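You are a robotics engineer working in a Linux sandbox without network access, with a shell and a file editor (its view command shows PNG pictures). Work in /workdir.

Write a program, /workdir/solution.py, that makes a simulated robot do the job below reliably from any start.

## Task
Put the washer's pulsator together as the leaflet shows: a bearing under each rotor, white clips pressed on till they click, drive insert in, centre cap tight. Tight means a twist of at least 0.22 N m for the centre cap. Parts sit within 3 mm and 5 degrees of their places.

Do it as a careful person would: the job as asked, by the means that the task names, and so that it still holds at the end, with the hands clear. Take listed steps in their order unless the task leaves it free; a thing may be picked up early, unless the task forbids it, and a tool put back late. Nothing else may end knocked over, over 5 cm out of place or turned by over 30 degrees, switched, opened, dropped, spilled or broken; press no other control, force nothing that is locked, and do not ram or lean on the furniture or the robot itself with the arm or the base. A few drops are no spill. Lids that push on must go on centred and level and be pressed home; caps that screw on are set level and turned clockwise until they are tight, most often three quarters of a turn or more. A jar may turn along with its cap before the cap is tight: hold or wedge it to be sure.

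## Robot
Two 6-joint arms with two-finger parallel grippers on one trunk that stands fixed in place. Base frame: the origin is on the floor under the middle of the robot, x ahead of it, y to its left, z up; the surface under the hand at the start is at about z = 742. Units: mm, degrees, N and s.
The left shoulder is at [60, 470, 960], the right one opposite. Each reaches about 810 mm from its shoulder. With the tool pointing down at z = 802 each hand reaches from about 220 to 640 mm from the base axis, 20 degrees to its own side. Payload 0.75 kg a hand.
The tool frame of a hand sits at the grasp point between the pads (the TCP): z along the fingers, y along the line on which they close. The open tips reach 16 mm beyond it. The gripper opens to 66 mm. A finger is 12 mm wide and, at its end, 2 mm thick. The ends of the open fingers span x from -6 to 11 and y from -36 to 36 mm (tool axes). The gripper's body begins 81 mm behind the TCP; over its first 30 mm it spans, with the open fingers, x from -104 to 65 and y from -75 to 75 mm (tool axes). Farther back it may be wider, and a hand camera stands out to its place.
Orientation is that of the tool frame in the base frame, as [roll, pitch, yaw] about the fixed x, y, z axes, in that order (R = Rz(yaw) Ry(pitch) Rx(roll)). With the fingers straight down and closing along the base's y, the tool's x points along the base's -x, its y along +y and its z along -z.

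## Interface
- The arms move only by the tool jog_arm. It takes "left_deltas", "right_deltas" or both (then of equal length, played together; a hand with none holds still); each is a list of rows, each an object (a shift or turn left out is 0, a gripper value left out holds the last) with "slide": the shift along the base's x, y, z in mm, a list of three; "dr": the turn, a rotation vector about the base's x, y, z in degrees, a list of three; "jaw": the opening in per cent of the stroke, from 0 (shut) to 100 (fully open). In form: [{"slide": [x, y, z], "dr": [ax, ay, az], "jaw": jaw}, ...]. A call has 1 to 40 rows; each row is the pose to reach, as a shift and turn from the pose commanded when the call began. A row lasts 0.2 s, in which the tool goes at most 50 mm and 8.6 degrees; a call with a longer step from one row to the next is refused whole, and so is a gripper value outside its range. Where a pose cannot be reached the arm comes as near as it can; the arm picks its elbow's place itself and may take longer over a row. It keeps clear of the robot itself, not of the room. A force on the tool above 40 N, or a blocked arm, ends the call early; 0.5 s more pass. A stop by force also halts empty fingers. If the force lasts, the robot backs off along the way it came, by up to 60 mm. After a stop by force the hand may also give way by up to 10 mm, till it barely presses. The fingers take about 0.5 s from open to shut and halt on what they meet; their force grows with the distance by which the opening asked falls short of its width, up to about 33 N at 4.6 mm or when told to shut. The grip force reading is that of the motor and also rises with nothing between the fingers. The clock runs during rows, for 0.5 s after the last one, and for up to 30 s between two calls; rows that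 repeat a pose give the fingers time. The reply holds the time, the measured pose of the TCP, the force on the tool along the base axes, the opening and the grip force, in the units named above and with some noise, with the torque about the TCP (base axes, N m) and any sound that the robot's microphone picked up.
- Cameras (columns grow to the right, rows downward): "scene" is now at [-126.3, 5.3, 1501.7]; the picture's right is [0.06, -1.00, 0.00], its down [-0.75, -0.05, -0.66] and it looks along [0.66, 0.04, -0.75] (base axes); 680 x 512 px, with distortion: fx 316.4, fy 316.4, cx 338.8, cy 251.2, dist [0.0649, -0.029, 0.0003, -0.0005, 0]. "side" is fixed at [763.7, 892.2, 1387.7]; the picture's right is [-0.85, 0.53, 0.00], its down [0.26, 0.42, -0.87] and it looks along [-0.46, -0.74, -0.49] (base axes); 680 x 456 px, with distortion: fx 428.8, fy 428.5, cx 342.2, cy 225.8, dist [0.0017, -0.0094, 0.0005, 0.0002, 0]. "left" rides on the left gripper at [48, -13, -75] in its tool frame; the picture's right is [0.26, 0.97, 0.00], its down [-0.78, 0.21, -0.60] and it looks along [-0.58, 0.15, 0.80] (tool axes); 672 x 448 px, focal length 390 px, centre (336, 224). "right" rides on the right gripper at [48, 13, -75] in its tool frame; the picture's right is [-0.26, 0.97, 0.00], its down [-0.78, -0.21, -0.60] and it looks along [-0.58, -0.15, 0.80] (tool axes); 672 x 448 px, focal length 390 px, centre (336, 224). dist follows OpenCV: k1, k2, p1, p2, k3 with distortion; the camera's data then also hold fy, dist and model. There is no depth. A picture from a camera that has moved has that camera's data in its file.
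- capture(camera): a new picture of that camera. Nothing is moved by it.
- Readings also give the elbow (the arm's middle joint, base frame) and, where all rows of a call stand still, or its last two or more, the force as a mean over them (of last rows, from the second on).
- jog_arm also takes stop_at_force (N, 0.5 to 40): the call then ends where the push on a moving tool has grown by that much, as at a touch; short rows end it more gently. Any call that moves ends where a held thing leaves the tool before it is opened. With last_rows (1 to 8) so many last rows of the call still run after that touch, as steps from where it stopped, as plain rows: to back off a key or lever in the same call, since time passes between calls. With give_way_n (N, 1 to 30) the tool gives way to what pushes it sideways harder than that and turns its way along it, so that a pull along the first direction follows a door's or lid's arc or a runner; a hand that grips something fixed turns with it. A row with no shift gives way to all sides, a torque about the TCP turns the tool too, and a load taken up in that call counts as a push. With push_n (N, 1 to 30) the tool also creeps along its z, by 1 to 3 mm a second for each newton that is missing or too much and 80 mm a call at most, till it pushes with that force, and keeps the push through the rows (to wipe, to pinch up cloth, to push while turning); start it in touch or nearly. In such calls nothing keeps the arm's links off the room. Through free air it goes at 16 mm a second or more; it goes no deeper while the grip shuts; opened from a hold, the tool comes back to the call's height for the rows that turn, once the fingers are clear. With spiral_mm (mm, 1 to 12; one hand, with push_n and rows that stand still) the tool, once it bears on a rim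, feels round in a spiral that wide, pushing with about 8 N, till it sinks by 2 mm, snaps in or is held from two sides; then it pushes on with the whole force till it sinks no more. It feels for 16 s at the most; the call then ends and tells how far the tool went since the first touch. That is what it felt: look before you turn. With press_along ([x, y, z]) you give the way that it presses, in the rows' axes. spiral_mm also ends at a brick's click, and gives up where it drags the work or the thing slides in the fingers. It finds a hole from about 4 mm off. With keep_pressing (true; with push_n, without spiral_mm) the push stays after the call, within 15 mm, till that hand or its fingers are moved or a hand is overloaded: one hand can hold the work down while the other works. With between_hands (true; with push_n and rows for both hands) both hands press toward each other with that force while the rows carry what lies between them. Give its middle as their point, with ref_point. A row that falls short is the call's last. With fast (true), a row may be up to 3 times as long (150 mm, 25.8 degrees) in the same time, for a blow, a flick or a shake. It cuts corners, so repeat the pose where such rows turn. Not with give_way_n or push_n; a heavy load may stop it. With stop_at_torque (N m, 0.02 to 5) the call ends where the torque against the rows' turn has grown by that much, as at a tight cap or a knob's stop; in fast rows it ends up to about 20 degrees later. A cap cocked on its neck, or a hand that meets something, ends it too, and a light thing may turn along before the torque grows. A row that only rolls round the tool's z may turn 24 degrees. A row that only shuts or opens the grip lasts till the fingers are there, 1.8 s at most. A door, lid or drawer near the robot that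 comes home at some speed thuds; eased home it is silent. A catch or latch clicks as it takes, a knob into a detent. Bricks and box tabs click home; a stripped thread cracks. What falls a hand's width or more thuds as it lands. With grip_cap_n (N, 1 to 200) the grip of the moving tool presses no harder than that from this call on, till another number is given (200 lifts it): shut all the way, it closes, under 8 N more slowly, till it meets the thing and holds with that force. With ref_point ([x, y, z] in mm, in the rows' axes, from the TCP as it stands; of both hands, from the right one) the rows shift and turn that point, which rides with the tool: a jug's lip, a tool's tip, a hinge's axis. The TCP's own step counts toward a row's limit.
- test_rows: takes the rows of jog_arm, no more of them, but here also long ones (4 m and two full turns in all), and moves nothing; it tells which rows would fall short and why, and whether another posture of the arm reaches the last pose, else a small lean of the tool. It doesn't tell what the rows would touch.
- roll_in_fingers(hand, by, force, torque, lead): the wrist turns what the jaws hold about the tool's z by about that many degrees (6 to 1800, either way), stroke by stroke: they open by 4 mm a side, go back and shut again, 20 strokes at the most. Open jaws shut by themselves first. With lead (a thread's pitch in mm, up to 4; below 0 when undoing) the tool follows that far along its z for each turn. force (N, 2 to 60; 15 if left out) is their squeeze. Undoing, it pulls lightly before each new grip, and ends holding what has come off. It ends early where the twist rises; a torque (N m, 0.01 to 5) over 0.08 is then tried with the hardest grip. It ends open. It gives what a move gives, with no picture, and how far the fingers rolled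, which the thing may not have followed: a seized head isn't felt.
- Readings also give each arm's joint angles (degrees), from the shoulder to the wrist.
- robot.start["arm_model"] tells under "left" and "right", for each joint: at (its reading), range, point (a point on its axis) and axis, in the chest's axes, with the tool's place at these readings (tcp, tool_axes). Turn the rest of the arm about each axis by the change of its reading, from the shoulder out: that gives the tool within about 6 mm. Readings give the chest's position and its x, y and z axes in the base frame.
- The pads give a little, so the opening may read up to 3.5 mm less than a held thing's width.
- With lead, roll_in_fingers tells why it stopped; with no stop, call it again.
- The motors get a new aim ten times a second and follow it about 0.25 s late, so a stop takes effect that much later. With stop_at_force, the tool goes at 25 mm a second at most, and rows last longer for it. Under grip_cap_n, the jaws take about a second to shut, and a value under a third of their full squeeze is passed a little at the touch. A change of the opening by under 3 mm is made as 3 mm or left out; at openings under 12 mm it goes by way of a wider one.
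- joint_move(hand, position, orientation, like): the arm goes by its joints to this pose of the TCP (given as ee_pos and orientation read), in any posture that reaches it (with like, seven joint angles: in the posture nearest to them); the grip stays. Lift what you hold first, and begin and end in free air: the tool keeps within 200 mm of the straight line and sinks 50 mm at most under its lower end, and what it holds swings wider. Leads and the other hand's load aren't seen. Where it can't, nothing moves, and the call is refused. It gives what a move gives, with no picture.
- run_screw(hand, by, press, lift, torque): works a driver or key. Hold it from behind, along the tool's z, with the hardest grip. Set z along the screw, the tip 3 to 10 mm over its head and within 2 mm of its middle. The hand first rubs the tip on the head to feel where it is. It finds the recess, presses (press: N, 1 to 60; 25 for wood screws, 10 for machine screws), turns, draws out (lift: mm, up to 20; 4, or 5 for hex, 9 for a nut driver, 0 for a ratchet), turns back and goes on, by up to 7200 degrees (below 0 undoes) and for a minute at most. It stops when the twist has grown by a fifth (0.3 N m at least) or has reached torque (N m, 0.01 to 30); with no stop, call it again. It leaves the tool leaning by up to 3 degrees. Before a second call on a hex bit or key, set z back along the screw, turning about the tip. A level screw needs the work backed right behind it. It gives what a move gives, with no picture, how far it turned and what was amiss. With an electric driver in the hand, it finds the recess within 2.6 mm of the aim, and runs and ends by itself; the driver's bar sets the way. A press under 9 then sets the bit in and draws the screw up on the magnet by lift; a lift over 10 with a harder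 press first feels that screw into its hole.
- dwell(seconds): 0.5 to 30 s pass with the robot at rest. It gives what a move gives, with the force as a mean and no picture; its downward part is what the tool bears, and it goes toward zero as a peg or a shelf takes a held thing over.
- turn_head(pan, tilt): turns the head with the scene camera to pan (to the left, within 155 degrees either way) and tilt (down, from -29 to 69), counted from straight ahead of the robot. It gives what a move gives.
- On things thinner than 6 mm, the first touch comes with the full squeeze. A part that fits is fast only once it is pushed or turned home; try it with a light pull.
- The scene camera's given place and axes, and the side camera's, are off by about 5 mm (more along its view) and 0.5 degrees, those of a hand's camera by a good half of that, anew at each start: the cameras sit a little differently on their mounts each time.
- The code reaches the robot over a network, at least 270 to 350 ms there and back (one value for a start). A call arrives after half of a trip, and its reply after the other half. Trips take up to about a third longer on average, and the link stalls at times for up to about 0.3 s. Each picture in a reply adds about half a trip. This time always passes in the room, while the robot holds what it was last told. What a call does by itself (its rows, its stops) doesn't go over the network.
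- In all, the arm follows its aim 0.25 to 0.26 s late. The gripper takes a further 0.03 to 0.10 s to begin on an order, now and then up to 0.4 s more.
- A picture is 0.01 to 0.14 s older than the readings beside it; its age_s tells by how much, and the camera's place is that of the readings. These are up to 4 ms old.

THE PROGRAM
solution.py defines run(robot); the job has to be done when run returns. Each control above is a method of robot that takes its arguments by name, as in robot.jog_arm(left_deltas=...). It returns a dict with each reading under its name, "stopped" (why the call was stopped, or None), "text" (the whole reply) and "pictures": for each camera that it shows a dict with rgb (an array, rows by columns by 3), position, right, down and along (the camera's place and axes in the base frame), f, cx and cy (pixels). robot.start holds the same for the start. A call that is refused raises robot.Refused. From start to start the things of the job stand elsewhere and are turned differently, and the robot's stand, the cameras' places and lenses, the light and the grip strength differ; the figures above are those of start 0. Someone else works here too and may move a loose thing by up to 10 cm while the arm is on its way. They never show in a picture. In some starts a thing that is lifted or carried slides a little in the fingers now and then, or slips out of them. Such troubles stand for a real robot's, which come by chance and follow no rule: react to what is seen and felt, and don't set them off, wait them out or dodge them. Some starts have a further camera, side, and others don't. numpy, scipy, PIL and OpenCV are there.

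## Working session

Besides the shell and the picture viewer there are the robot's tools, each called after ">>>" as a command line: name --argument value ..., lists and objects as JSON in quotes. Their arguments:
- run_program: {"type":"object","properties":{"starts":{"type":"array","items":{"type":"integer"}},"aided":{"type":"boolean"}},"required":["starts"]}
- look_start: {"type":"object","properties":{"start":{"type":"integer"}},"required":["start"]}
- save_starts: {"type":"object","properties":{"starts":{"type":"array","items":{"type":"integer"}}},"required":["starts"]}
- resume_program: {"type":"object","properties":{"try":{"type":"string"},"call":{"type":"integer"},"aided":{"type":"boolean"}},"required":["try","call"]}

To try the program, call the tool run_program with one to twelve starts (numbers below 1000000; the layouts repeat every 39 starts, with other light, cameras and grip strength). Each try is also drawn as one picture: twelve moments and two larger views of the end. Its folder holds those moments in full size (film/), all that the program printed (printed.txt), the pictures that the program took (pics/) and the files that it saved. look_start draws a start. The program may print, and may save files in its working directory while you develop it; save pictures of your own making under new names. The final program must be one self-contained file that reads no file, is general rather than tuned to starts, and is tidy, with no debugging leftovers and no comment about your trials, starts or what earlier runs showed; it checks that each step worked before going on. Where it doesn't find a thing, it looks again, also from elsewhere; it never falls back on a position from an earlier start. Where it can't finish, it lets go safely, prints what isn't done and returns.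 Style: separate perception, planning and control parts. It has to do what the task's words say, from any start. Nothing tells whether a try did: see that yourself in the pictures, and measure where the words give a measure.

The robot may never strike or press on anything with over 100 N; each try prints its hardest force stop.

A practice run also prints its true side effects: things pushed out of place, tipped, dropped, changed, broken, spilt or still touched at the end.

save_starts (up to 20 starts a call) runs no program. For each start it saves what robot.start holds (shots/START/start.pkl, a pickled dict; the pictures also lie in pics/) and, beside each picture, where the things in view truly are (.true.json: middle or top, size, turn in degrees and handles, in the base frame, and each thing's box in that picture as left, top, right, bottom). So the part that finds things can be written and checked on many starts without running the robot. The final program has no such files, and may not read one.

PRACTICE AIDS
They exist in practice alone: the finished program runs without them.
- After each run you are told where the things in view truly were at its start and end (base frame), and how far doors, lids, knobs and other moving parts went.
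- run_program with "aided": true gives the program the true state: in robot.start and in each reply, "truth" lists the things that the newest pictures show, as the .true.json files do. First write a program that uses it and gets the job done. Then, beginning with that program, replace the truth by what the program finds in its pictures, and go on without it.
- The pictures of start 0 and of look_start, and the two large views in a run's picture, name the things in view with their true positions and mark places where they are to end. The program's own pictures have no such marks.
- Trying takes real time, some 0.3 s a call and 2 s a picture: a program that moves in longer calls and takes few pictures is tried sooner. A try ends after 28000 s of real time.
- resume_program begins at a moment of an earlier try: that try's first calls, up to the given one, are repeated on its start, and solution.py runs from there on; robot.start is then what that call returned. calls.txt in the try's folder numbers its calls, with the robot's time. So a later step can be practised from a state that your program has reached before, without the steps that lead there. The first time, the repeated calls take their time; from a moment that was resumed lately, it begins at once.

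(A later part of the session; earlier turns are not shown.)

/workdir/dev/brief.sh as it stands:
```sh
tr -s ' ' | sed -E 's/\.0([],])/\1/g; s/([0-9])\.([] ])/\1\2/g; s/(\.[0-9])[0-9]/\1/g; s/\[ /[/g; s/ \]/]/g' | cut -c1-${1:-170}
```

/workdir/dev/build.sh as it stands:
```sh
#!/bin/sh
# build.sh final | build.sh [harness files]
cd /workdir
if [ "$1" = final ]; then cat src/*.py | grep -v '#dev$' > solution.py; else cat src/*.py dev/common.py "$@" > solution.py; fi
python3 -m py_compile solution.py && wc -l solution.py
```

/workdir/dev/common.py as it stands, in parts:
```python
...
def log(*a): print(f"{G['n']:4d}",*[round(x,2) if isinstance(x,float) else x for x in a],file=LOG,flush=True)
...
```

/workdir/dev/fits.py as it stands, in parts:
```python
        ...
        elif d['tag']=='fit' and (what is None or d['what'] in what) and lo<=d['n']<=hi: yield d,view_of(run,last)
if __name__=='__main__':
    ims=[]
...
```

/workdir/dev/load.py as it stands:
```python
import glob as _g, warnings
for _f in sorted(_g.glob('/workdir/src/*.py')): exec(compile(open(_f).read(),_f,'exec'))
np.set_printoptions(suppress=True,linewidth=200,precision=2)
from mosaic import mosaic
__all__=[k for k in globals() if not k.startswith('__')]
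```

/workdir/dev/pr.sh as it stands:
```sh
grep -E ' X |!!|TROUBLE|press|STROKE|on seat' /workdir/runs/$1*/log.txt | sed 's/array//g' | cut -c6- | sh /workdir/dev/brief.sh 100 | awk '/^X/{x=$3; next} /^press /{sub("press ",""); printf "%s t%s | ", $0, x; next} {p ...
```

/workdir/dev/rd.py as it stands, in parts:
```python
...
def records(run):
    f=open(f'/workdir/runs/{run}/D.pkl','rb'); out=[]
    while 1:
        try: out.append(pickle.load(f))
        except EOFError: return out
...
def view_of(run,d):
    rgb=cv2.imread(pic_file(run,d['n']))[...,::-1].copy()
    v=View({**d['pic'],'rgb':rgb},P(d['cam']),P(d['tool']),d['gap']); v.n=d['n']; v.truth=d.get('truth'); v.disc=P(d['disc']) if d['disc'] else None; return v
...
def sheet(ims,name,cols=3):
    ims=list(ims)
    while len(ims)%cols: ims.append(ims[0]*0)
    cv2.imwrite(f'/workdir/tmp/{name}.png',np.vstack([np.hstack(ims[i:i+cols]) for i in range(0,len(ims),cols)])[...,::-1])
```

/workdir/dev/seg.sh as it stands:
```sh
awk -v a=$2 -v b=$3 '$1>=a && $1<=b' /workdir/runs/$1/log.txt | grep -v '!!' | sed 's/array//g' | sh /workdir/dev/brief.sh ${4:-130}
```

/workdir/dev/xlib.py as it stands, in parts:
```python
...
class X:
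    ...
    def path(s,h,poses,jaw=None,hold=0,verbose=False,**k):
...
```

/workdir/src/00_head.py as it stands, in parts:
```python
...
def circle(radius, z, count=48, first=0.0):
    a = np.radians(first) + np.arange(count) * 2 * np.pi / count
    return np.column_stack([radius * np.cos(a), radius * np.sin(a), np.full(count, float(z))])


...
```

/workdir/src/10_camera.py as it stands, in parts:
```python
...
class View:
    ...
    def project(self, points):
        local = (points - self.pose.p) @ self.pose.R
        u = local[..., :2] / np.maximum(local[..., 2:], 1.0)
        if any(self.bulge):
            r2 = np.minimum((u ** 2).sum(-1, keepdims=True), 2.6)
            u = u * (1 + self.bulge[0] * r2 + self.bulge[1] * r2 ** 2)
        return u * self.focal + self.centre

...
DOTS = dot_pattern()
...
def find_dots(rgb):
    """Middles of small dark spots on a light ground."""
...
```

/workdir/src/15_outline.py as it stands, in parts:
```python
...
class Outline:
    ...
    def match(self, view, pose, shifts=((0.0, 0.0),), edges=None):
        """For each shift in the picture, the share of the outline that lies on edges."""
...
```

```bash
cd /workdir && sh dev/pr.sh 030; sh dev/pr.sh 031; grep -h 'come down' runs/03[01]*/log.txt | sh dev/brief.sh
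```

```text
on seat far bearing 28.4 0.7 0 TRUE (([0.2, 0.1, 28.4]), 0)
pressing left 24.0 0.9
6.0 29.0 [-4.1 0.0 7.2] [2.0 0.2] t2 | 6.0 28.7 [2.9 -0.6 11.5] [2.5 0.2] t2 | 8.0 28.1 [7.6 -0.3 13.0] [3.0 0.4] t8 | 10.0 28.1 [1.7 0.2 13.3] [3.0 0.3] t8 | 12.0 27.9 [0.3 -0.0 11.3] [3.0 0.4] t10 | 14.0 24.1 [4.4 -0.0 14.5] [1.4 0.1] t7 | 14.0 24.1 [2.9 -0.3 15.0] [1.4 0.1] t7 | 16.0 22.8 [-2.7 -0.2 14.5] [0.8 -0.1] t10 | 16.0 22.8 [-5.5 0.0 15.3] [0.8 -0.1] t10 | 18.0 19.9 [10.7 -0.4 17.9] [1.0 0.2] t9 | 18.0 19.8 [3.4 -0.4 16.5] [1.0 0.2] t9 | 20.0 20.0 [4.0 -0.2 17.5] [0.9 0.3] t9 | 22.0 19.5 [1.7 -0.1 18.6] [0.9 0.1] t9 | 24.0 16.3 [6.9 -0.1 20.1] [0.1 0.3] t9 | 24.0 15.9 [4.0 0.8 20.8] [0.1 0.3] t9 | 26.0 11.9 [4.1 -0.3 20.5] [-0.4 0.2] t9 | 26.0 8.8 [7.8 0.2 21.3] [-0.6 0.2] t9 | 26.0 7.9 [6.3 0.0 21.9] [-0.6 0.4] t9 | 26.0 5.6 [6.4 -0.2 21.5] [-0.7 0.4] t8 | 26.0 3.2 [6.4 0.0 21.5] [-0.7 0.2] t8 | 26.0 2.1 [3.9 0.2 22.6] [-0.4 0.3] t7 | 26.0 1.3 [2.9 0.4 22.6] [-0.3 0.1] t3 | 26.0 0.8 [4.3 0.1 22.3] [-0.2 0.2] t0 | STROKE 0 1.1 27.3 True
on seat far bearing -0.2 0.6 0 TRUE (([0.2, 0.1, -0.6]), 0)
on seat far bearing 26.8 0.7 0 TRUE (([-0.3, -0.3, 25.4]), 1)
pressing right 24.0 0.9
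6.0 27.0 [-5.8 -0.4 6.1] [0.1 -0.0] t1 | 8.0 26.7 [1.4 0.3 10.9] [0.3 -0.0] t1 | 10.0 26.0 [-2.1 -0.2 10.8] [-0.1 -0.0] t7 | 10.0 25.9 [-0.6 -0.2 12.1] [-0.1 -0.0] t7 | 12.0 24.3 [-4.1 0 13.2] [-0.7 -0.2] t11 | 12.0 24.3 [-2.5 -0.4 13.5] [-0.6 -0.3] t11 | 14.0 23.6 [-3.0 -0.6 14.9] [-0.4 -0.3] t10 | 14.0 23.6 [-1.1 -0.2 14.2] [-0.4 -0.3] t10 | 16.0 23.2 [2.3 0.2 15.6] [-0.3 -0.4] t9 | 18.0 23.0 [-4.3 -0.1 16.9] [-0.3 -0.4] t9 | 20.0 22.7 [2.8 -0.2 19.2] [-0.2 -0.4] t9 | 22.0 21.7 [0.1 -0.1 18.9] [-0.3 -0.3] t8 | 22.0 21.5 [5.6 -0.1 19.6] [-0.3 -0.3] t7 | 24.0 14.0 [-3.7 -0.8 18.3] [-3.0 -0.8] t7 | STROKE 0 14.3 12.4 False
6.0 14.6 [-11.3 0.1 8.9] [1.0 0.8] t7 | 8.0 14.5 [-0.1 0.0 11.2] [1.3 0.8] t6 | 10.0 14.1 [-2.7 -0.2 11.5] [1.7 0.5] t3 | 12.0 12.4 [-4.7 0.3 12.3] [1.3 0.5] t7 | 12.0 12.3 [-3.2 0.0 13.4] [1.2 0.5] t7 | 14.0 11.6 [3.1 0.8 14.2] [1.2 0.5] t7 | 14.0 11.2 [3.2 0.5 14.2] [1.2 0.5] t7 | 16.0 9.0 [7.0 0.8 15.0] [1.1 0.5] t7 | 16.0 8.1 [5.5 0.4 15.2] [1.2 0.7] t7 | 16.0 7.0 [6 0 15.3] [1.2 0.5] t7 | 16.0 6.0 [5.7 -0.2 15.1] [1.2 0.8] t7 | 16.0 4.7 [5.9 0.3 14.9] [1.1 0.8] t7 | 16.0 2.8 [1.5 0.1 15.1] [1.1 0.6] t7 | 16.0 2.6 [1.8 0.5 15.2] [1.0 0.5] t7 | 18.0 0.2 [1.5 0.2 15.8] [0.8 0.4] t2 | 18.0 -0.2 [1.8 0.2 16.9] [0.9 0.3] t0 | STROKE 0 0.3 14.0 True
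on seat far bearing -0.5 0.6 0 TRUE (([-0.1, -1.3, -0.6]), 0)
 47 come down [0.0 0.1 -0.2]
 46 come down [0.0 -0.2 0.0]
 84 come down [-0.3 -1.0 0.9]
 90 come down [0.5 0.0 -1.3]
```

```bash
cd /workdir && sh dev/build.sh && cat > dev/res.py <<'E'
import sys,glob,re,os
HOME={'insert':-0.6,'cap':1.0,'bearing':-0.6,'rotor':7.4,'clip':29.9}
for d in sorted(glob.glob(f'/workdir/runs/{sys.argv[1]}_*'),key=lambda d:int(d.split('start')[-1])):
    if not os.path.exists(d+'/log.txt'): print(d,'no log'); continue
    L=open(d+'/log.txt').read().split('\n'); n=int(d.split('start')[-1])
    res=[l for l in L if 'RESULT' in l]; bad=[]
    for l in L:
        m=re.match(r'\s*\d+ END (\w+ (\w+)) (.*)',l)
        if m:
            v=[float(x) for x in re.findall(r'-?\d+\.?\d*',m[3])]
            if not v: bad.append(m[1]+':unseen') if m[2] not in('insert','bearing') else None
            elif abs(v[2]-HOME[m[2]])>1.2 or abs(v[0])+abs(v[1])>4 or min(v[3],180-v[3])>3:
                if not(m[2]=='bearing' and abs(v[0])+abs(v[1])>60): bad.append(f'{m[1]}:{[round(x) for x in v]}')
    cnt=lambda k:sum(k in l for l in L)
    print(f'{n}(L{n%39})',res[0].strip()[:70] if res else 'NO RESULT '+L[-2][:60],'snaps',cnt('heard: snap'),'miss',cnt('MISSED'),'strokes',cnt('STROKE'),'moved',cnt('MOVED'),'xfers',cnt('=='),bad[:3])
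    k=0
    for l in L:
        if 'TROUBLE' in l or ('!!' in l and 'heard: snap' not in l):
            k+=1
            if k<=int(sys.argv[2] if len(sys.argv)>2 else 6): print('    ',l.strip()[:150])
E
```

```text
1800 solution.py
```

>>> run_program --starts '[78,79,80,81,82,83,84,85,87,88,90,93]' --aided true

```text
start 78: the program ran to its end; ended at 2623 s after 1052 calls; force stops 0; side effects: none; picture: runs/032_start78/film.png
truly, at the start (base frame, mm): rotor bearing middle [498.0, 405.0, 753.0], turned -102.0 degrees; small rotor middle [516.0, 563.0, 756.0], turned -156.0 degrees; rotor bearing middle [586.0, 387.0, 753.0], turned -102.0 degrees; small rotor middle [753.0, 325.0, 754.0], turned 144.0 degrees; rotor bearing middle [674.0, 368.0, 753.0], turned -102.0 degrees; small rotor middle [739.0, 554.0, 756.0], turned -30.0 degrees; drive insert middle [408.0, -256.0, 742.0], turned -175.0 degrees; rotor clip middle [690.0, -43.0, 739.0], turned 53.0 degrees; rotor clip middle [297.0, -105.0, 739.0], turned -27.0 degrees; rotor clip middle [518.0, -285.0, 742.0], turned -134.0 degrees; centre cap middle [481.0, -148.0, 760.0], turned -68.0 degrees; pulsator disc middle [551.0, 174.0, 778.0], turned -102.0 degrees; pulsator parts board middle [551.0, 174.0, 746.0], turned -102.0 degrees
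truly, at the end (base frame, mm): rotor bearing middle [636.0, 155.0, 775.0], turned 152.0 degrees; small rotor middle [637.0, 155.0, 790.0], turned -79.0 degrees; rotor bearing middle [525.0, 259.0, 775.0], turned 95.0 degrees; small rotor middle [753.0, 324.0, 754.0], turned 145.0 degrees; rotor bearing middle [491.0, 110.0, 775.0], turned -175.0 degrees; small rotor middle [524.0, 259.0, 790.0], turned -133.0 degrees; drive insert middle [551.0, 174.0, 785.0], turned -104.0 degrees; rotor clip middle [690.0, -43.0, 739.0], turned 53.0 degrees; rotor clip middle [297.0, -105.0, 739.0], turned -27.0 degrees; rotor clip middle [518.0, -285.0, 742.0], turned -134.0 degrees; centre cap middle [551.0, 175.0, 788.0], turned -88.0 degrees
centre cap: the centre cap is no longer where it was
far bearing: the disc is no longer where it was
far bearing: the disc is no longer where it was
far bearing: the disc is no longer where it was
far bearing: the disc is no longer where it was
right rotor: no rotor was found within reach
right rotor: no rotor was found within reach
right rotor: no rotor was found within reach
right rotor: no rotor was found within reach
right rotor: no rotor was found within reach
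right rotor: no rotor was found within reach
right rotor: no rotor was found within reach
right rotor: no rotor was found within reach
right rotor: no rotor was found within reach
right rotor: no rotor was found within reach
Stopped: the right rotor could not be fitted. Not done: right rotor, far clip, left clip, right clip.

start 79: the program ran to its end; ended at 2374 s after 1180 calls; force stops 0; side effects: none; picture: runs/032_start79/film.png
truly, at the start (base frame, mm): rotor bearing middle [335.0, 330.0, 752.0], turned -78.0 degrees; small rotor middle [272.0, 310.0, 754.0], turned 87.0 degrees; rotor bearing middle [423.0, 348.0, 752.0], turned -78.0 degrees; small rotor middle [220.0, 484.0, 750.0], turned 72.0 degrees; rotor bearing middle [512.0, 367.0, 752.0], turned -78.0 degrees; small rotor middle [549.0, 547.0, 755.0], turned -98.0 degrees; drive insert middle [291.0, 103.0, 746.0], turned -149.0 degrees; rotor clip middle [664.0, -222.0, 751.0], turned -119.0 degrees; rotor clip middle [502.0, -215.0, 751.0], turned -98.0 degrees; rotor clip middle [426.0, -219.0, 751.0], turned -3.0 degrees; centre cap middle [374.0, -130.0, 760.0], turned -33.0 degrees; pulsator disc middle [477.0, 140.0, 777.0], turned -78.0 degrees; pulsator parts board middle [477.0, 140.0, 745.0], turned -78.0 degrees; pulsator leaflet middle [777.0, 220.0, 865.0], turned -72.0 degrees
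truly, at the end (base frame, mm): small rotor middle [418.0, 204.0, 789.0], turned 96.0 degrees; small rotor middle [450.0, 55.0, 789.0], turned -172.0 degrees; small rotor middle [563.0, 157.0, 789.0], turned 83.0 degrees; rotor clip middle [449.0, 55.0, 807.0], turned -78.0 degrees; rotor clip middle [563.0, 157.0, 807.0], turned -91.0 degrees; rotor clip middle [418.0, 204.0, 807.0], turned 71.0 degrees; centre cap middle [477.0, 139.0, 787.0], turned -107.0 degrees
right rotor: the disc is no longer where it was

start 80: the program ran to its end; ended at 2074 s after 1006 calls; force stops 0; side effects: none; picture: runs/032_start80/film.png
truly, at the start (base frame, mm): rotor bearing middle [389.0, 168.0, 760.0], turned -94.0 degrees; small rotor middle [326.0, 344.0, 759.0], turned -134.0 degrees; rotor bearing middle [479.0, 162.0, 760.0], turned -94.0 degrees; small rotor middle [322.0, 226.0, 760.0], turned 76.0 degrees; rotor bearing middle [569.0, 156.0, 760.0], turned -94.0 degrees; small rotor middle [626.0, 347.0, 763.0], turned 131.0 degrees; drive insert middle [318.0, -436.0, 766.0], turned -127.0 degrees; rotor clip middle [456.0, -236.0, 758.0], turned -16.0 degrees; rotor clip middle [653.0, -185.0, 746.0], turned -109.0 degrees; rotor clip middle [268.0, -222.0, 746.0], turned -90.0 degrees; centre cap middle [282.0, -298.0, 763.0], turned 6.0 degrees; pulsator disc middle [475.0, -53.0, 785.0], turned -94.0 degrees; pulsator parts board middle [475.0, -53.0, 753.0], turned -94.0 degrees
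truly, at the end (base frame, mm): rotor bearing middle [428.0, -124.0, 782.0], turned -34.0 degrees; small rotor middle [427.0, -124.0, 797.0], turned -3.0 degrees; rotor bearing middle [439.0, 28.0, 782.0], turned -97.0 degrees; small rotor middle [439.0, 27.0, 797.0], turned 163.0 degrees; rotor bearing middle [565.0, -58.0, 782.0], turned -80.0 degrees; small rotor middle [566.0, -58.0, 797.0], turned 142.0 degrees; drive insert middle [478.0, -51.0, 792.0], turned 25.0 degrees; rotor clip middle [565.0, -58.0, 815.0], turned -110.0 degrees; rotor clip middle [439.0, 28.0, 815.0], turned -85.0 degrees; rotor clip middle [428.0, -124.0, 815.0], turned -129.0 degrees; centre cap middle [477.0, -51.0, 795.0], turned 155.0 degrees

start 81: the program ran to its end; ended at 1164 s after 452 calls; force stops 0; side effects: none; picture: runs/032_start81/film.png
truly, at the start (base frame, mm): rotor bearing middle [430.0, 222.0, 751.0], turned -91.0 degrees; small rotor middle [397.0, 425.0, 754.0], turned 179.0 degrees; rotor bearing middle [520.0, 220.0, 751.0], turned -91.0 degrees; small rotor middle [568.0, 311.0, 754.0], turned -27.0 degrees; rotor bearing middle [610.0, 218.0, 751.0], turned -91.0 degrees; small rotor middle [587.0, 414.0, 754.0], turned 9.0 degrees; drive insert middle [600.0, -308.0, 757.0], turned -93.0 degrees; rotor clip middle [365.0, -296.0, 749.0], turned -118.0 degrees; rotor clip middle [324.0, -354.0, 737.0], turned -42.0 degrees; rotor clip middle [711.0, 151.0, 737.0], turned 23.0 degrees; centre cap middle [564.0, -380.0, 758.0], turned 164.0 degrees; pulsator disc middle [524.0, 5.0, 776.0], turned -91.0 degrees; pulsator parts board middle [524.0, 5.0, 744.0], turned -91.0 degrees
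truly, at the end (base frame, mm): rotor bearing middle [611.0, 1.0, 802.0], turned 175.0 degrees; small rotor middle [396.0, 427.0, 754.0], turned 179.0 degrees; rotor bearing middle [518.0, 222.0, 751.0], turned -91.0 degrees; small rotor middle [567.0, 313.0, 754.0], turned -27.0 degrees; rotor bearing middle [608.0, 220.0, 751.0], turned -91.0 degrees; small rotor middle [586.0, 416.0, 754.0], turned 9.0 degrees; drive insert middle [523.0, 7.0, 783.0], turned -94.0 degrees; rotor clip middle [363.0, -294.0, 749.0], turned -118.0 degrees; rotor clip middle [324.0, -354.0, 737.0], turned -42.0 degrees; rotor clip middle [711.0, 151.0, 737.0], turned 23.0 degrees; centre cap middle [523.0, 7.0, 786.0], turned -102.0 degrees
far bearing: no hand can press on the far bearing
far bearing: no hand can press on the far bearing
far bearing: no hand can press on the far bearing
far bearing: no hand can press on the far bearing
far bearing: no hand can press on the far bearing
far bearing: no hand can press on the far bearing
far bearing: no hand can press on the far bearing
far bearing: no hand can press on the far bearing
far bearing: no hand can press on the far bearing
far bearing: no hand can press on the far bearing
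Stopped: the far bearing could not be fitted. Not done: far bearing, left bearing, right bearing, far rotor, left rotor, right rotor, far clip, left clip, right clip.

start 82: the program ran to its end; ended at 2131 s after 1076 calls; force stops 0; side effects: none; picture: runs/032_start82/film.png
truly, at the start (base frame, mm): rotor bearing middle [440.0, 233.0, 751.0], turned -102.0 degrees; small rotor middle [683.0, 390.0, 754.0], turned -37.0 degrees; rotor bearing middle [528.0, 214.0, 751.0], turned -102.0 degrees; small rotor middle [552.0, 327.0, 754.0], turned -85.0 degrees; rotor bearing middle [616.0, 196.0, 751.0], turned -102.0 degrees; small rotor middle [635.0, 297.0, 754.0], turned 36.0 degrees; drive insert middle [264.0, -210.0, 745.0], turned -151.0 degrees; rotor clip middle [366.0, -229.0, 749.0], turned -142.0 degrees; rotor clip middle [400.0, -175.0, 749.0], turned -155.0 degrees; rotor clip middle [548.0, -272.0, 749.0], turned 113.0 degrees; centre cap middle [459.0, -205.0, 758.0], turned 134.0 degrees; pulsator disc middle [494.0, 2.0, 776.0], turned -102.0 degrees; pulsator parts board middle [494.0, 2.0, 744.0], turned -102.0 degrees
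truly, at the end (base frame, mm): rotor bearing middle [579.0, -18.0, 773.0], turned 168.0 degrees; small rotor middle [434.0, -63.0, 788.0], turned -109.0 degrees; rotor bearing middle [467.0, 85.0, 773.0], turned -86.0 degrees; small rotor middle [579.0, -19.0, 788.0], turned 172.0 degrees; rotor bearing middle [434.0, -63.0, 773.0], turned -85.0 degrees; small rotor middle [467.0, 86.0, 788.0], turned -38.0 degrees; drive insert middle [494.0, 2.0, 783.0], turned 77.0 degrees; rotor clip middle [579.0, -18.0, 806.0], turned 145.0 degrees; rotor clip middle [434.0, -63.0, 806.0], turned 57.0 degrees; rotor clip middle [467.0, 85.0, 806.0], turned -156.0 degrees; centre cap middle [493.0, 1.0, 786.0], turned 45.0 degrees

start 83: the program ran to its end; ended at 1662 s after 817 calls; force stops 0; side effects: none; picture: runs/032_start83/film.png
truly, at the start (base frame, mm): rotor bearing middle [314.0, 410.0, 769.0], turned -81.0 degrees; small rotor middle [271.0, 493.0, 772.0], turned -78.0 degrees; rotor bearing middle [403.0, 423.0, 769.0], turned -81.0 degrees; small rotor middle [275.0, 598.0, 772.0], turned 28.0 degrees; rotor bearing middle [491.0, 437.0, 769.0], turned -81.0 degrees; small rotor middle [390.0, 559.0, 772.0], turned 9.0 degrees; drive insert middle [581.0, -56.0, 775.0], turned 68.0 degrees; rotor clip middle [256.0, 283.0, 756.0], turned 51.0 degrees; rotor clip middle [316.0, -111.0, 756.0], turned -135.0 degrees; rotor clip middle [392.0, -155.0, 768.0], turned 161.0 degrees; centre cap middle [497.0, -118.0, 777.0], turned -55.0 degrees; pulsator disc middle [445.0, 212.0, 795.0], turned -81.0 degrees; pulsator parts board middle [445.0, 212.0, 762.0], turned -81.0 degrees
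truly, at the end (base frame, mm): rotor bearing middle [532.0, 223.0, 791.0], turned -74.0 degrees; small rotor middle [391.0, 283.0, 807.0], turned -99.0 degrees; rotor bearing middle [410.0, 132.0, 792.0], turned -75.0 degrees; small rotor middle [411.0, 132.0, 807.0], turned -55.0 degrees; rotor bearing middle [391.0, 283.0, 792.0], turned 167.0 degrees; small rotor middle [532.0, 223.0, 806.0], turned 62.0 degrees; drive insert middle [445.0, 213.0, 801.0], turned 156.0 degrees; rotor clip middle [532.0, 223.0, 825.0], turned 134.0 degrees; rotor clip middle [410.0, 132.0, 825.0], turned -98.0 degrees; rotor clip middle [392.0, 283.0, 825.0], turned 78.0 degrees; centre cap middle [444.0, 213.0, 805.0], turned -172.0 degrees; pulsator disc middle [444.0, 213.0, 795.0], turned -83.0 degrees; pulsator parts board middle [444.0, 213.0, 762.0], turned -81.0 degrees

start 84: the program ran to its end; ended at 1412 s after 572 calls; force stops 0; side effects: none; picture: runs/032_start84/film.png
truly, at the start (base frame, mm): rotor bearing middle [251.0, 362.0, 765.0], turned -77.0 degrees; small rotor middle [205.0, 424.0, 768.0], turned -91.0 degrees; rotor bearing middle [339.0, 382.0, 765.0], turned -77.0 degrees; small rotor middle [371.0, 480.0, 768.0], turned -58.0 degrees; rotor bearing middle [426.0, 402.0, 765.0], turned -77.0 degrees; small rotor middle [377.0, 610.0, 766.0], turned 173.0 degrees; drive insert middle [431.0, -181.0, 771.0], turned -127.0 degrees; rotor clip middle [397.0, -274.0, 755.0], turned 15.0 degrees; rotor clip middle [445.0, -109.0, 764.0], turned -8.0 degrees; rotor clip middle [330.0, -179.0, 764.0], turned 105.0 degrees; centre cap middle [583.0, 13.0, 773.0], turned -12.0 degrees; pulsator disc middle [397.0, 175.0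, 791.0], turned -77.0 degrees; pulsator parts board middle [397.0, 175.0, 758.0], turned -77.0 degrees; pulsator leaflet middle [714.0, 267.0, 878.0], turned -87.0 degrees
truly, at the end (base frame, mm): rotor bearing middle [204.0, 476.0, 765.0], turned -79.0 degrees; small rotor middle [186.0, 525.0, 768.0], turned -77.0 degrees; rotor bearing middle [292.0, 493.0, 765.0], turned -79.0 degrees; small rotor middle [329.0, 588.0, 768.0], turned -60.0 degrees; rotor bearing middle [380.0, 511.0, 765.0], turned -79.0 degrees; small rotor middle [336.0, 729.0, 764.0], turned 177.0 degrees; drive insert middle [343.0, 286.0, 797.0], turned -20.0 degrees; rotor clip middle [397.0, -274.0, 755.0], turned 15.0 degrees; rotor clip middle [385.0, -3.0, 764.0], turned -10.0 degrees; rotor clip middle [268.0, -69.0, 764.0], turned 104.0 degrees; centre cap middle [343.0, 286.0, 800.0], turned -26.0 degrees; pulsator disc middle [343.0, 286.0, 791.0], turned -79.0 degrees; pulsator parts board middle [343.0, 285.0, 758.0], turned -79.0 degrees
solution.py:150: RuntimeWarning: invalid value encountered in arccos
  upper = np.degrees(np.arccos((UPPER_ARM ** 2 + span ** 2 - FOREARM ** 2) / (2 * UPPER_ARM * span)))
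solution.py:151: RuntimeWarning: invalid value encountered in arccos
  lower = np.degrees(np.arccos((FOREARM ** 2 + span ** 2 - UPPER_ARM ** 2) / (2 * FOREARM * span)))
centre cap: the left arm stopped: stopped in row 6 (left hand): the held thing left the tool; the commanded pose is now the measured one
centre cap: the disc is no longer where it was
centre cap: the left arm stopped: stopped in row 1 (left hand): the held thing left the tool; the commanded pose is now the measured one
centre cap: the disc is no longer where it was
centre cap: the left arm stopped: stopped in row 5 (left hand): the held thing left the tool; the commanded pose is now the measured one
centre cap: the left arm stopped: stopped in row 1 (left hand): the held thing left the tool; the commanded pose is now the measured one
centre cap: the disc is no longer where it was
centre cap: the left arm stopped: stopped in row 5 (left hand): the held thing left the tool; the commanded pose is now the measured one
centre cap: the disc is no longer where it was
centre cap: the left arm stopped: stopped in row 1 (left hand): the held thing left the tool; the commanded pose is now the measured one
Stopped: the centre cap could not be fitted. Not done: centre cap, far bearing, left bearing, right bearing, far rotor, left rotor, right rotor, far clip, left clip, right clip.

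start 85: the program ran to its end; ended at 3270 s after 1424 calls; force stops 0; side effects: none; picture: runs/032_start85/film.png
truly, at the start (base frame, mm): rotor bearing middle [395.0, 298.0, 763.0], turned -91.0 degrees; small rotor middle [489.0, 484.0, 766.0], turned 21.0 degrees; rotor bearing middle [485.0, 297.0, 763.0], turned -91.0 degrees; small rotor middle [311.0, 411.0, 760.0], turned 51.0 degrees; rotor bearing middle [575.0, 296.0, 763.0], turned -91.0 degrees; small rotor middle [575.0, 447.0, 766.0], turned 85.0 degrees; drive insert middle [318.0, -95.0, 757.0], turned 55.0 degrees; rotor clip middle [586.0, -175.0, 762.0], turned 40.0 degrees; rotor clip middle [330.0, -186.0, 762.0], turned 171.0 degrees; rotor clip middle [536.0, -117.0, 762.0], turned -117.0 degrees; centre cap middle [431.0, -266.0, 771.0], turned 94.0 degrees; pulsator disc middle [492.0, 82.0, 788.0], turned -91.0 degrees; pulsator parts board middle [492.0, 82.0, 756.0], turned -91.0 degrees
truly, at the end (base frame, mm): rotor bearing middle [445.0, 7.0, 786.0], turned -14.0 degrees; small rotor middle [449.0, 159.0, 800.0], turned 109.0 degrees; rotor bearing middle [449.0, 159.0, 785.0], turned 131.0 degrees; small rotor middle [446.0, 6.0, 801.0], turned 139.0 degrees; rotor bearing middle [579.0, 80.0, 786.0], turned -2.0 degrees; small rotor middle [580.0, 80.0, 801.0], turned -34.0 degrees; drive insert middle [491.0, 82.0, 795.0], turned 28.0 degrees; rotor clip middle [445.0, 7.0, 818.0], turned 71.0 degrees; rotor clip middle [579.0, 80.0, 818.0], turned 174.0 degrees; rotor clip middle [449.0, 159.0, 818.0], turned -153.0 degrees; centre cap middle [491.0, 82.0, 798.0], turned 152.0 degrees
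far bearing: the left arm stopped: stopped in row 17 (left hand): the held thing left the tool; the commanded pose is now the measured one
far bearing: the disc is no longer where it was
far bearing: the disc is no longer where it was
far bearing: the disc is no longer where it was
right bearing: the left arm stopped: stopped in row 5 (left hand): the held thing left the tool; the commanded pose is now the measured one
right bearing: the disc is no longer where it was
right rotor: the right rotor is not home
right rotor: the right rotor is not home

start 87: the program ran to its end; ended at 1979 s after 960 calls; force stops 0; side effects: none; picture: runs/032_start87/film.png
truly, at the start (base frame, mm): rotor bearing middle [437.0, 235.0, 758.0], turned -100.0 degrees; small rotor middle [505.0, 378.0, 761.0], turned 100.0 degrees; rotor bearing middle [526.0, 220.0, 758.0], turned -100.0 degrees; small rotor middle [374.0, 310.0, 757.0], turned -107.0 degrees; rotor bearing middle [614.0, 205.0, 758.0], turned -100.0 degrees; small rotor middle [671.0, 378.0, 761.0], turned 135.0 degrees; drive insert middle [347.0, -354.0, 764.0], turned 99.0 degrees; rotor clip middle [311.0, -273.0, 756.0], turned -10.0 degrees; rotor clip middle [613.0, -209.0, 756.0], turned 88.0 degrees; rotor clip middle [258.0, -350.0, 744.0], turned 55.0 degrees; centre cap middle [506.0, -290.0, 765.0], turned 142.0 degrees; pulsator disc middle [499.0, 6.0, 783.0], turned -100.0 degrees; pulsator parts board middle [499.0, 6.0, 751.0], turned -100.0 degrees
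truly, at the end (base frame, mm): rotor bearing middle [473.0, 87.0, 780.0], turned -127.0 degrees; small rotor middle [587.0, -14.0, 795.0], turned 151.0 degrees; rotor bearing middle [443.0, -62.0, 780.0], turned -52.0 degrees; small rotor middle [443.0, -63.0, 795.0], turned 44.0 degrees; rotor bearing middle [587.0, -13.0, 780.0], turned -81.0 degrees; small rotor middle [473.0, 88.0, 795.0], turned 49.0 degrees; drive insert middle [501.0, 4.0, 790.0], turned -102.0 degrees; rotor clip middle [587.0, -13.0, 813.0], turned 116.0 degrees; rotor clip middle [473.0, 87.0, 813.0], turned 78.0 degrees; rotor clip middle [443.0, -62.0, 813.0], turned -60.0 degrees; centre cap middle [501.0, 4.0, 793.0], turned -157.0 degrees

start 88: the program ran to its end; ended at 2289 s after 1007 calls; force stops 0; side effects: none; picture: runs/032_start88/film.png
truly, at the start (base frame, mm): rotor bearing middle [381.0, 350.0, 761.0], turned -93.0 degrees; small rotor middle [321.0, 455.0, 763.0], turned 85.0 degrees; rotor bearing middle [471.0, 345.0, 761.0], turned -93.0 degrees; small rotor middle [410.0, 562.0, 762.0], turned -89.0 degrees; rotor bearing middle [561.0, 340.0, 761.0], turned -93.0 degrees; small rotor middle [598.0, 513.0, 764.0], turned -12.0 degrees; drive insert middle [386.0, -126.0, 767.0], turned 117.0 degrees; rotor clip middle [275.0, 138.0, 748.0], turned -29.0 degrees; rotor clip middle [301.0, -71.0, 760.0], turned 11.0 degrees; rotor clip middle [299.0, -128.0, 760.0], turned -75.0 degrees; centre cap middle [390.0, -270.0, 769.0], turned 99.0 degrees; pulsator disc middle [469.0, 130.0, 787.0], turned -93.0 degrees; pulsator parts board middle [469.0, 130.0, 754.0], turned -93.0 degrees
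truly, at the end (base frame, mm): rotor bearing middle [567.0, 132.0, 783.0], turned 55.0 degrees; small rotor middle [430.0, 66.0, 798.0], turned 146.0 degrees; rotor bearing middle [442.0, 218.0, 783.0], turned 46.0 degrees; small rotor middle [442.0, 218.0, 798.0], turned 5.0 degrees; rotor bearing middle [430.0, 66.0, 783.0], turned -135.0 degrees; small rotor middle [567.0, 131.0, 798.0], turned -32.0 degrees; drive insert middle [479.0, 139.0, 793.0], turned 25.0 degrees; rotor clip middle [567.0, 132.0, 816.0], turned 56.0 degrees; rotor clip middle [442.0, 218.0, 816.0], turned -178.0 degrees; rotor clip middle [430.0, 66.0, 816.0], turned -142.0 degrees; centre cap middle [480.0, 139.0, 796.0], turned -51.0 degrees
centre cap: the left arm stopped: stopped in row 5 (left hand): the held thing left the tool; the commanded pose is now the measured one
centre cap: the left arm stopped: stopped in row 3 (left hand): the held thing left the tool; the commanded pose is now the measured one
left bearing: the disc is no longer where it was

start 90: the program ran to its end; ended at 2969 s after 1383 calls; force stops 0; side effects: none; picture: runs/032_start90/film.png
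truly, at the start (base frame, mm): rotor bearing middle [336.0, 329.0, 756.0], turned -83.0 degrees; small rotor middle [408.0, 555.0, 756.0], turned -81.0 degrees; rotor bearing middle [426.0, 340.0, 756.0], turned -83.0 degrees; small rotor middle [512.0, 425.0, 759.0], turned 166.0 degrees; rotor bearing middle [515.0, 350.0, 756.0], turned -83.0 degrees; small rotor middle [597.0, 497.0, 754.0], turned -78.0 degrees; drive insert middle [561.0, -268.0, 762.0], turned 107.0 degrees; rotor clip middle [286.0, -15.0, 743.0], turned 55.0 degrees; rotor clip middle [466.0, -155.0, 755.0], turned -35.0 degrees; rotor clip middle [305.0, -183.0, 743.0], turned 118.0 degrees; centre cap middle [584.0, -106.0, 764.0], turned -7.0 degrees; pulsator disc middle [461.0, 128.0, 781.0], turned -83.0 degrees; pulsator parts board middle [461.0, 128.0, 749.0], turned -83.0 degrees; pulsator leaflet middle [760.0, 174.0, 869.0], turned -91.0 degrees
truly, at the end (base frame, mm): small rotor middle [407.0, 199.0, 793.0], turned -163.0 degrees; small rotor middle [547.0, 139.0, 793.0], turned -70.0 degrees; small rotor middle [425.0, 48.0, 793.0], turned -178.0 degrees; drive insert middle [459.0, 129.0, 788.0], turned 96.0 degrees; rotor clip middle [424.0, 48.0, 811.0], turned 22.0 degrees; rotor clip middle [407.0, 200.0, 811.0], turned 5.0 degrees; rotor clip middle [547.0, 139.0, 811.0], turned -116.0 degrees; centre cap middle [460.0, 129.0, 791.0], turned -40.0 degrees
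far clip: the disc is no longer where it was
right clip: the right clip did not go in
right clip: the right clip did not go in

start 93: the program ran to its end; ended at 9193 s after 2537 calls; force stops 0; side effects: none; picture: runs/032_start93/film.png
truly, at the start (base frame, mm): rotor bearing middle [459.0, 203.0, 754.0], turned -95.0 degrees; small rotor middle [382.0, 228.0, 752.0], turned 101.0 degrees; rotor bearing middle [549.0, 195.0, 754.0], turned -95.0 degrees; small rotor middle [509.0, 374.0, 757.0], turned 73.0 degrees; rotor bearing middle [638.0, 187.0, 754.0], turned -95.0 degrees; small rotor middle [603.0, 257.0, 757.0], turned -22.0 degrees; drive insert middle [470.0, -230.0, 760.0], turned -47.0 degrees; rotor clip middle [639.0, -225.0, 753.0], turned 77.0 degrees; rotor clip middle [349.0, -238.0, 746.0], turned 120.0 degrees; rotor clip middle [522.0, -274.0, 753.0], turned 175.0 degrees; centre cap middle [374.0, -375.0, 762.0], turned 177.0 degrees; pulsator disc middle [539.0, -20.0, 779.0], turned -95.0 degrees; pulsator parts board middle [539.0, -20.0, 747.0], turned -95.0 degrees
truly, at the end (base frame, mm): 
far bearing: the disc is no longer where it was
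far bearing: the bearing did not stay where it was put
far bearing: the disc is no longer where it was
far bearing: the bearing did not stay where it was put
far bearing: the bearing is no longer where it was
far bearing: the bearing is no longer where it was
far bearing: the bearing is no longer where it was
far bearing: the bearing is no longer where it was
far bearing: the bearing is no longer where it was
far bearing: the bearing is no longer where it was
Stopped: the far bearing could not be fitted. Not done: far bearing, left bearing, right bearing, far rotor, left rotor, right rotor, far clip, left clip, right clip.
```

```bash
cd /workdir && python3 dev/res.py 032
```

```text
78(L0) 1051 RESULT ['right rotor', 'far clip', 'left clip', 'right clip'] 261 snaps 0 miss 0 strokes 4 moved 0 xfers 10 ['right rotor:[-1, 152, 7, 0]', 'far clip:[96, -181, -39, 0]', 'left clip:[228, -257, -39, 0]']
     258 TROUBLE the centre cap is no longer where it was
     426 TROUBLE the disc is no longer where it was
     499 TROUBLE the disc is no longer where it was
     544 TROUBLE the disc is no longer where it was
     629 TROUBLE the disc is no longer where it was
     965 TROUBLE no rotor was found within reach
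79(L1) 1179 RESULT [] 2367.2 snaps 3 miss 1 strokes 5 moved 1 xfers 14 []
     714 TROUBLE the disc is no longer where it was
80(L2) 1005 RESULT [] 2067.4 snaps 3 miss 0 strokes 5 moved 5 xfers 12 []
     80   !! ["right hand out of reach, approached as far as the arm can: row 9 (row 9: the arm would meet the robot's body; short by 7.0 mm and 4.0 degree
     82   !! ["right hand out of reach, approached as far as the arm can: row 1 (row 1: the arm would meet the robot's body; short by 22.0 mm and 7.0 degre
     84   !! ["right hand out of reach, approached as far as the arm can: row 14 (row 14: the arm would meet the robot's body; short by 4.0 mm and 7.0 degr
     86   !! ['right hand out of reach, approached as far as the arm can: row 13 (row 13: joint 6 at its end (1 is at the shoulder); short by 4.0 mm and 9.
     90   !! ['right hand out of reach, approached as far as the arm can: row 12 (row 12: joint 6 at its end (1 is at the shoulder); short by 21.0 mm and 2
81(L3) 451 RESULT ['far bearing', 'left bearing', 'right bearing', 'far rotor snaps 0 miss 0 strokes 0 moved 0 xfers 3 ['far bearing:[0, -1, 28, 1]', 'far rotor:[-60, 308, -27, 0]', 'left rotor:[72, 232, -27, 0]']
     401 TROUBLE no hand can press on the far bearing
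     406 TROUBLE no hand can press on the far bearing
     411 TROUBLE no hand can press on the far bearing
     416 TROUBLE no hand can press on the far bearing
     421 TROUBLE no hand can press on the far bearing
     426 TROUBLE no hand can press on the far bearing
82(L4) 1075 RESULT [] 2124.7 snaps 3 miss 5 strokes 9 moved 1 xfers 11 []
83(L5) 816 RESULT [] 1656.7 snaps 3 miss 0 strokes 3 moved 3 xfers 11 []
     46   !! ["right hand out of reach, approached as far as the arm can: row 16 (row 16: the arm would meet the robot's body; short by 8.0 mm and 0.0 degr
84(L6) 571 RESULT ['centre cap', 'far bearing', 'left bearing', 'right bearin snaps 0 miss 0 strokes 0 moved 1 xfers 2 ['far rotor:[-44, 299, -27, 0]', 'left rotor:[-65, 188, -27, 0]', 'right rotor:[-65, 341, -27, 0]']
     322   !! ['stopped in row 6 (left hand): the held thing left the tool; the commanded pose is now the measured one']
     322 TROUBLE the left arm stopped: stopped in row 6 (left hand): the held thing left the tool; the commanded pose is now the measured one
     331 TROUBLE the disc is no longer where it was
     383   !! ['stopped in row 1 (left hand): the held thing left the tool; the commanded pose is now the measured one']
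     383 TROUBLE the left arm stopped: stopped in row 1 (left hand): the held thing left the tool; the commanded pose is now the measured one
     392 TROUBLE the disc is no longer where it was
85(L7) 1423 RESULT [] 3261.8 snaps 3 miss 0 strokes 6 moved 4 xfers 15 []
     330   !! ['stopped in row 17 (left hand): the held thing left the tool; the commanded pose is now the measured one']
     330 TROUBLE the left arm stopped: stopped in row 17 (left hand): the held thing left the tool; the commanded pose is now the measured one
     401 TROUBLE the disc is no longer where it was
     446 TROUBLE the disc is no longer where it was
     491 TROUBLE the disc is no longer where it was
     727   !! ['stopped in row 5 (left hand): the held thing left the tool; the commanded pose is now the measured one']
87(L9) 959 RESULT [] 1971.9 snaps 3 miss 1 strokes 8 moved 1 xfers 11 []
88(L10) 1006 RESULT [] 2282.1 snaps 3 miss 0 strokes 4 moved 1 xfers 11 []
     143   !! ["right hand out of reach, approached as far as the arm can: row 15 (row 15: the arm would meet the robot's body; short by 7.0 mm and 0.0 deg
     346   !! ['stopped in row 5 (left hand): the held thing left the tool; the commanded pose is now the measured one']
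     346 TROUBLE the left arm stopped: stopped in row 5 (left hand): the held thing left the tool; the commanded pose is now the measured one
     366   !! ['stopped in row 3 (left hand): the held thing left the tool; the commanded pose is now the measured one']
     366 TROUBLE the left arm stopped: stopped in row 3 (left hand): the held thing left the tool; the commanded pose is now the measured one
     517 TROUBLE the disc is no longer where it was
90(L12) 1382 RESULT [] 2962.3 snaps 3 miss 14 strokes 6 moved 5 xfers 16 []
     687 TROUBLE the disc is no longer where it was
     1072 TROUBLE the right clip did not go in
     1285 TROUBLE the right clip did not go in
93(L15) 2536 RESULT ['far bearing', 'left bearing', 'right bearing', 'far roto snaps 0 miss 0 strokes 0 moved 4 xfers 10 ['centre cap:unseen', 'far rotor:unseen', 'left rotor:unseen']
     340 TROUBLE the disc is no longer where it was
     358 TROUBLE the bearing did not stay where it was put
     684 TROUBLE the disc is no longer where it was
     697 TROUBLE the bearing did not stay where it was put
     1048 TROUBLE the bearing is no longer where it was
     1311 TROUBLE the bearing is no longer where it was
```

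```bash
cd /workdir && sh dev/seg.sh 032_start84 205 232 100 | tail -22; echo ...; sh dev/seg.sh 032_start84 305 332 100; echo; sh dev/seg.sh 032_start84 372 384 100;  python3 - <<'E'
import sys; sys.path.insert(0,'dev')
import os; os.chdir('dev')
from rd import *
for run in ('032_start84','032_start88'):
  last=None
  for d in records(run):
    if d['tag']=='look':
        for t in d['truth'] or []:
            if t['name']=='pulsator disc':
                c=t['centre']+[t['yaw']]
                if last is None or np.abs(np.array(c)-last).max()>2: print(d['n'],c,end='; '); last=c
  print()
E
```

```text
 205 again [-0.3 -0.0 0.3] [-0.0 0 -0] 0.9
 205 grasp miss [-0.3 -0.1 0.7]
 206 gap 51.6
 208 hand [1.2 -0.2 0.2] 0.9 free [1.5 -0.1 -0.2] [-0.0 -0.1 0.1] 0.9 gap 51.6 (([-3.5, 8.8, 3.2]), 
 210 hand [0.1 -0.0 -0.2] 0.9 free [0.2 0 -0.3] [-0.1 0.0 0.0] 0.9 gap 51.6 (([-6.2, 4.3, 1.7]), 0)
 210 sight [-1.0 -0.5 0.0] [0.1 0.1 0.1]
 216 come down [1.9 -2.3 -0.0]
 222 come down [1.0 -1.1 -2.8]
 227 come down [0.2 1.1 4.5]
...
 308 stroke 51.3 [0.2 -0.0 -0.8]
 309 twist 0.0 [-3.9 3.8 1.6] [-0.1 -0.1 -0.8] 0.1
 310 twist 0.0 [-7.2 5.5 3.5] [-0.2 -0.5 -0.9] 0.4
 311 twist 0.0 [9.2 -8.3 -1] [-0.7 -0.5 -1.4] 0.2
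 312 twist 0.1 [9.6 -8.8 -0.7] [-1.1 -0.9 -1.4] 0.0
 313 twist 0.1 [3.5 -4.4 -0.4] [-1 -0.9 -1.8] 0.8
 314 twist 0.1 [7.9 -9.8 0] [-1.3 -0.4 -1.9] 0.0
 315 twist 0.2 [4.8 -6.2 0.2] [-1.3 -0.6 -1.9] 1.1
 319 stroke 51.6 [0.2 0.2 1.0]
 320 twist 0.7 [2 -1.7 -0.1] [4.0 -1.2 1.3] 3.2
 321 twist 0.2 [7.6 -9.4 1.4] [5.0 -7.0 1.6] 0.8
 322 TROUBLE the left arm stopped: stopped in row 6 (left hand): the held thing left the tool; the c
 327 sight none
 329 sight none
 331 sight none
 331 TROUBLE the disc is no longer where it was

 379 stroke 53.1 [0.4 0.5 -0.4]
 380 twist 0.8 [2.4 -1.9 0.1] [3.2 -0.8 -1.2] 3.1
 381 twist 0.2 [6.7 -8.4 0.9] [3.1 -7.6 -0.8] 0.6
 382 twist 0.3 [7.7 -19 -3.3] [-4.1 -11.5 -0.1] -0.3
 383 TROUBLE the left arm stopped: stopped in row 1 (left hand): the held thing left the tool; the c
6 [397.0, 175.0, 791.0, -77.0]; 327 [387.0, 196.0, 791.0, -77.0]; 388 [376.0, 218.0, 791.0, -78.0]; 450 [365.0, 240.0, 791.0, -78.0]; 510 [353.0, 263.0, 791.0, -79.0]; 571 [343.0, 286.0, 791.0, -79.0]; 
6 [469.0, 130.0, 787.0, -93.0]; 351 [470.0, 134.0, 787.0, -93.0]; 371 [476.0, 143.0, 787.0, -93.0]; 389 [480.0, 139.0, 787.0, -95.0]; 
```

```bash
cd /workdir && cat > dev/tw.py <<'E'
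import glob,re,sys,numpy as np
for d in sorted(glob.glob(f'/workdir/runs/{sys.argv[1]}_*')):
    S=[]
    for l in open(d+'/log.txt'):
        if ' stroke ' in l: S.append([])
        if ' twist ' in l: v=[float(x) for x in re.findall(r'-?\d+\.\d*',l)]; S[-1].append((v[0],v[-1],np.hypot(v[1],v[2]),np.hypot(v[4],v[5])))
        if S and ('TROUBLE' in l or 'on seat' in l): break
    if not S: continue
    a=np.array(sum(S,[])); print(d[-3:],len(S),'x',len(S[0]),'free twist',a[:-3,0].min(),a[:-3,0].max(),'lag',a[:-3,1].max(),'F',a[:-3,2].max().round(),'last',a[-3:,0],a[-3:,1].round(1),'off',a[-3:,3].round())
E
python3 dev/tw.py 032; grep -h 'on seat centre cap' runs/032*/log.txt | awk '{printf "%s %s %s | ",$6,$7,$8}'
```

```text
t78 7 x 7 free twist -0.02 0.09 lag 0.6 F 15.0 last [0.22 0.67 0.81] [1.2 2.7 3.6] off [1. 2. 2.]
t79 7 x 7 free twist 0.03 0.13 lag 0.78 F 12.0 last [0.1  0.45 0.44] [0.1 1.9 2. ] off [1. 1. 1.]
t80 8 x 6 free twist 0.01 0.79 lag 3.21 F 23.0 last [0.3  0.64 0.48] [1.6 2.4 1.7] off [5. 8. 8.]
t81 13 x 3 free twist 0.04 0.23 lag 1.46 F 18.0 last [0.31 0.82 0.69] [-0.2  3.   1.5] off [4. 2. 2.]
t82 10 x 4 free twist -0.0 0.26 lag 1.37 F 13.0 last [0.21 0.44 0.66] [0.6 1.5 1.6] off [1. 1. 6.]
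t83 7 x 7 free twist 0.03 0.15 lag 0.88 F 15.0 last [0.28 0.53 0.67] [0.9 2.2 2.4] off [1. 1. 1.]
t84 7 x 7 free twist 0.03 0.15 lag 0.8 F 13.0 last [0.23 0.76 0.23] [1.2 3.3 0.8] off [1. 4. 9.]
t85 7 x 7 free twist 0.01 0.14 lag 0.61 F 19.0 last [0.05 0.72 0.9 ] [0.2 3.2 3.5] off [1. 1. 3.]
t87 10 x 5 free twist 0.05 0.44 lag 2.03 F 15.0 last [0.41 0.7  0.47] [1.1 3.4 2.2] off [2. 4. 2.]
t88 7 x 7 free twist 0.01 0.9 lag 3.78 F 14.0 last [0.34 0.67 0.17] [1.2 2.  0. ] off [ 5.  7. 19.]
t90 7 x 7 free twist 0.03 0.2 lag 0.69 F 16.0 last [0.06 1.12 0.89] [0.7 4.1 3.3] off [0. 0. 8.]
t93 11 x 4 free twist 0.0 0.23 lag 1.7 F 15.0 last [0.23 0.33 0.99] [0.4 2.  2.7] off [0. 0. 3.]
-2.52 0.18 0 | 12.72 0.11 8 | -2.62 0.22 0 | 8.09 0.15 14 | -2.5 0.17 0 | 0.28 0.19 7 | 8.85 0.83 0 | 1.37 0.83 0 | 8.87 0.83 0 | 1.11 0.88 0 | 8.53 0.86 1 | 1.36 0.76 0 | 8.41 0.92 0 | 1.16 0.86 0 | 8.7 0.86 0 | 1.17 0.87 0 | 8.36 0.89 1 | 1.16 0.83 0 | 8.43 0.9 0 | 1.0 0.85 0 | 0.97 0.9 0 | 1.03 0.86 0 | 1.03 0.86 0 | 8.58 0.89 1 | 1.05 0.8 1 | 8.6 0.88 0 | 1.16 0.83 0 | 8.71 0.9 1 | 0.94 0.89 1 | 0.94 0.9 1 | 1.01 0.86 0 | 8.43 0.91 0 | 1.16 0.84 0 | 8.72 0.84 0 | 1.31 0.83 0 | 
```

```bash
cd /workdir/dev && cat > nosight.py <<'E'
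from rd import *
import re
def cases(prefix):
    for d in sorted(glob.glob(f'/workdir/runs/{prefix}_*')):
        run=os.path.basename(d); ns=[int(l.split()[0]) for l in open(d+'/log.txt') if 'sight none' in l]
        if not ns: continue
        R={r['n']:r for r in records(run) if r['tag']=='look'}
        for n in ns: yield run,n,n-2 not in ns,R[n]
if __name__=='__main__':
    ims=[]; cnt={}
    for run,n,first,r in cases(sys.argv[1]):
        cnt.setdefault(run[-2:],[]).append(n)
        if first and len([i for i in ims if i[0]==run])<3:
            v=view_of(run,r); im=v.rgb.copy()
            for p in find_dots(v.rgb): cv2.circle(im,tuple(p.round().astype(int).tolist()),7,(255,0,0),2)
            for p in v.project(v.disc@DOTS): cv2.circle(im,tuple(p.round().astype(int).tolist()),2,(0,255,0),-1)
            im=cv2.resize(im,(336,224),interpolation=cv2.INTER_AREA); cv2.putText(im,f'{run[-2:]} {n}',(3,14),0,.5,(255,255,0),1); ims.append((run,im))
    print(cnt); sheet([i[1] for i in ims][:20],'a',4)
E
python3 nosight.py 032
```

```text
{'78': [421, 423, 425, 494, 496, 498, 539, 541, 543, 584, 624, 626, 628, 717, 737], '79': [709, 711, 713, 787, 789], '83': [314, 698], '84': [327, 329, 331, 388, 390, 392, 450, 452, 454, 510, 512, 514], '85': [396, 398, 400, 441, 443, 445, 486, 488, 490, 531, 754, 756, 758, 834, 1027, 1029], '87': [160], '88': [403, 405, 513, 515, 517, 558, 803, 805], '90': [614, 616, 682, 684, 686, 1366], '93': [335, 337, 339, 366, 679, 681, 683, 1056, 1319]}
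```

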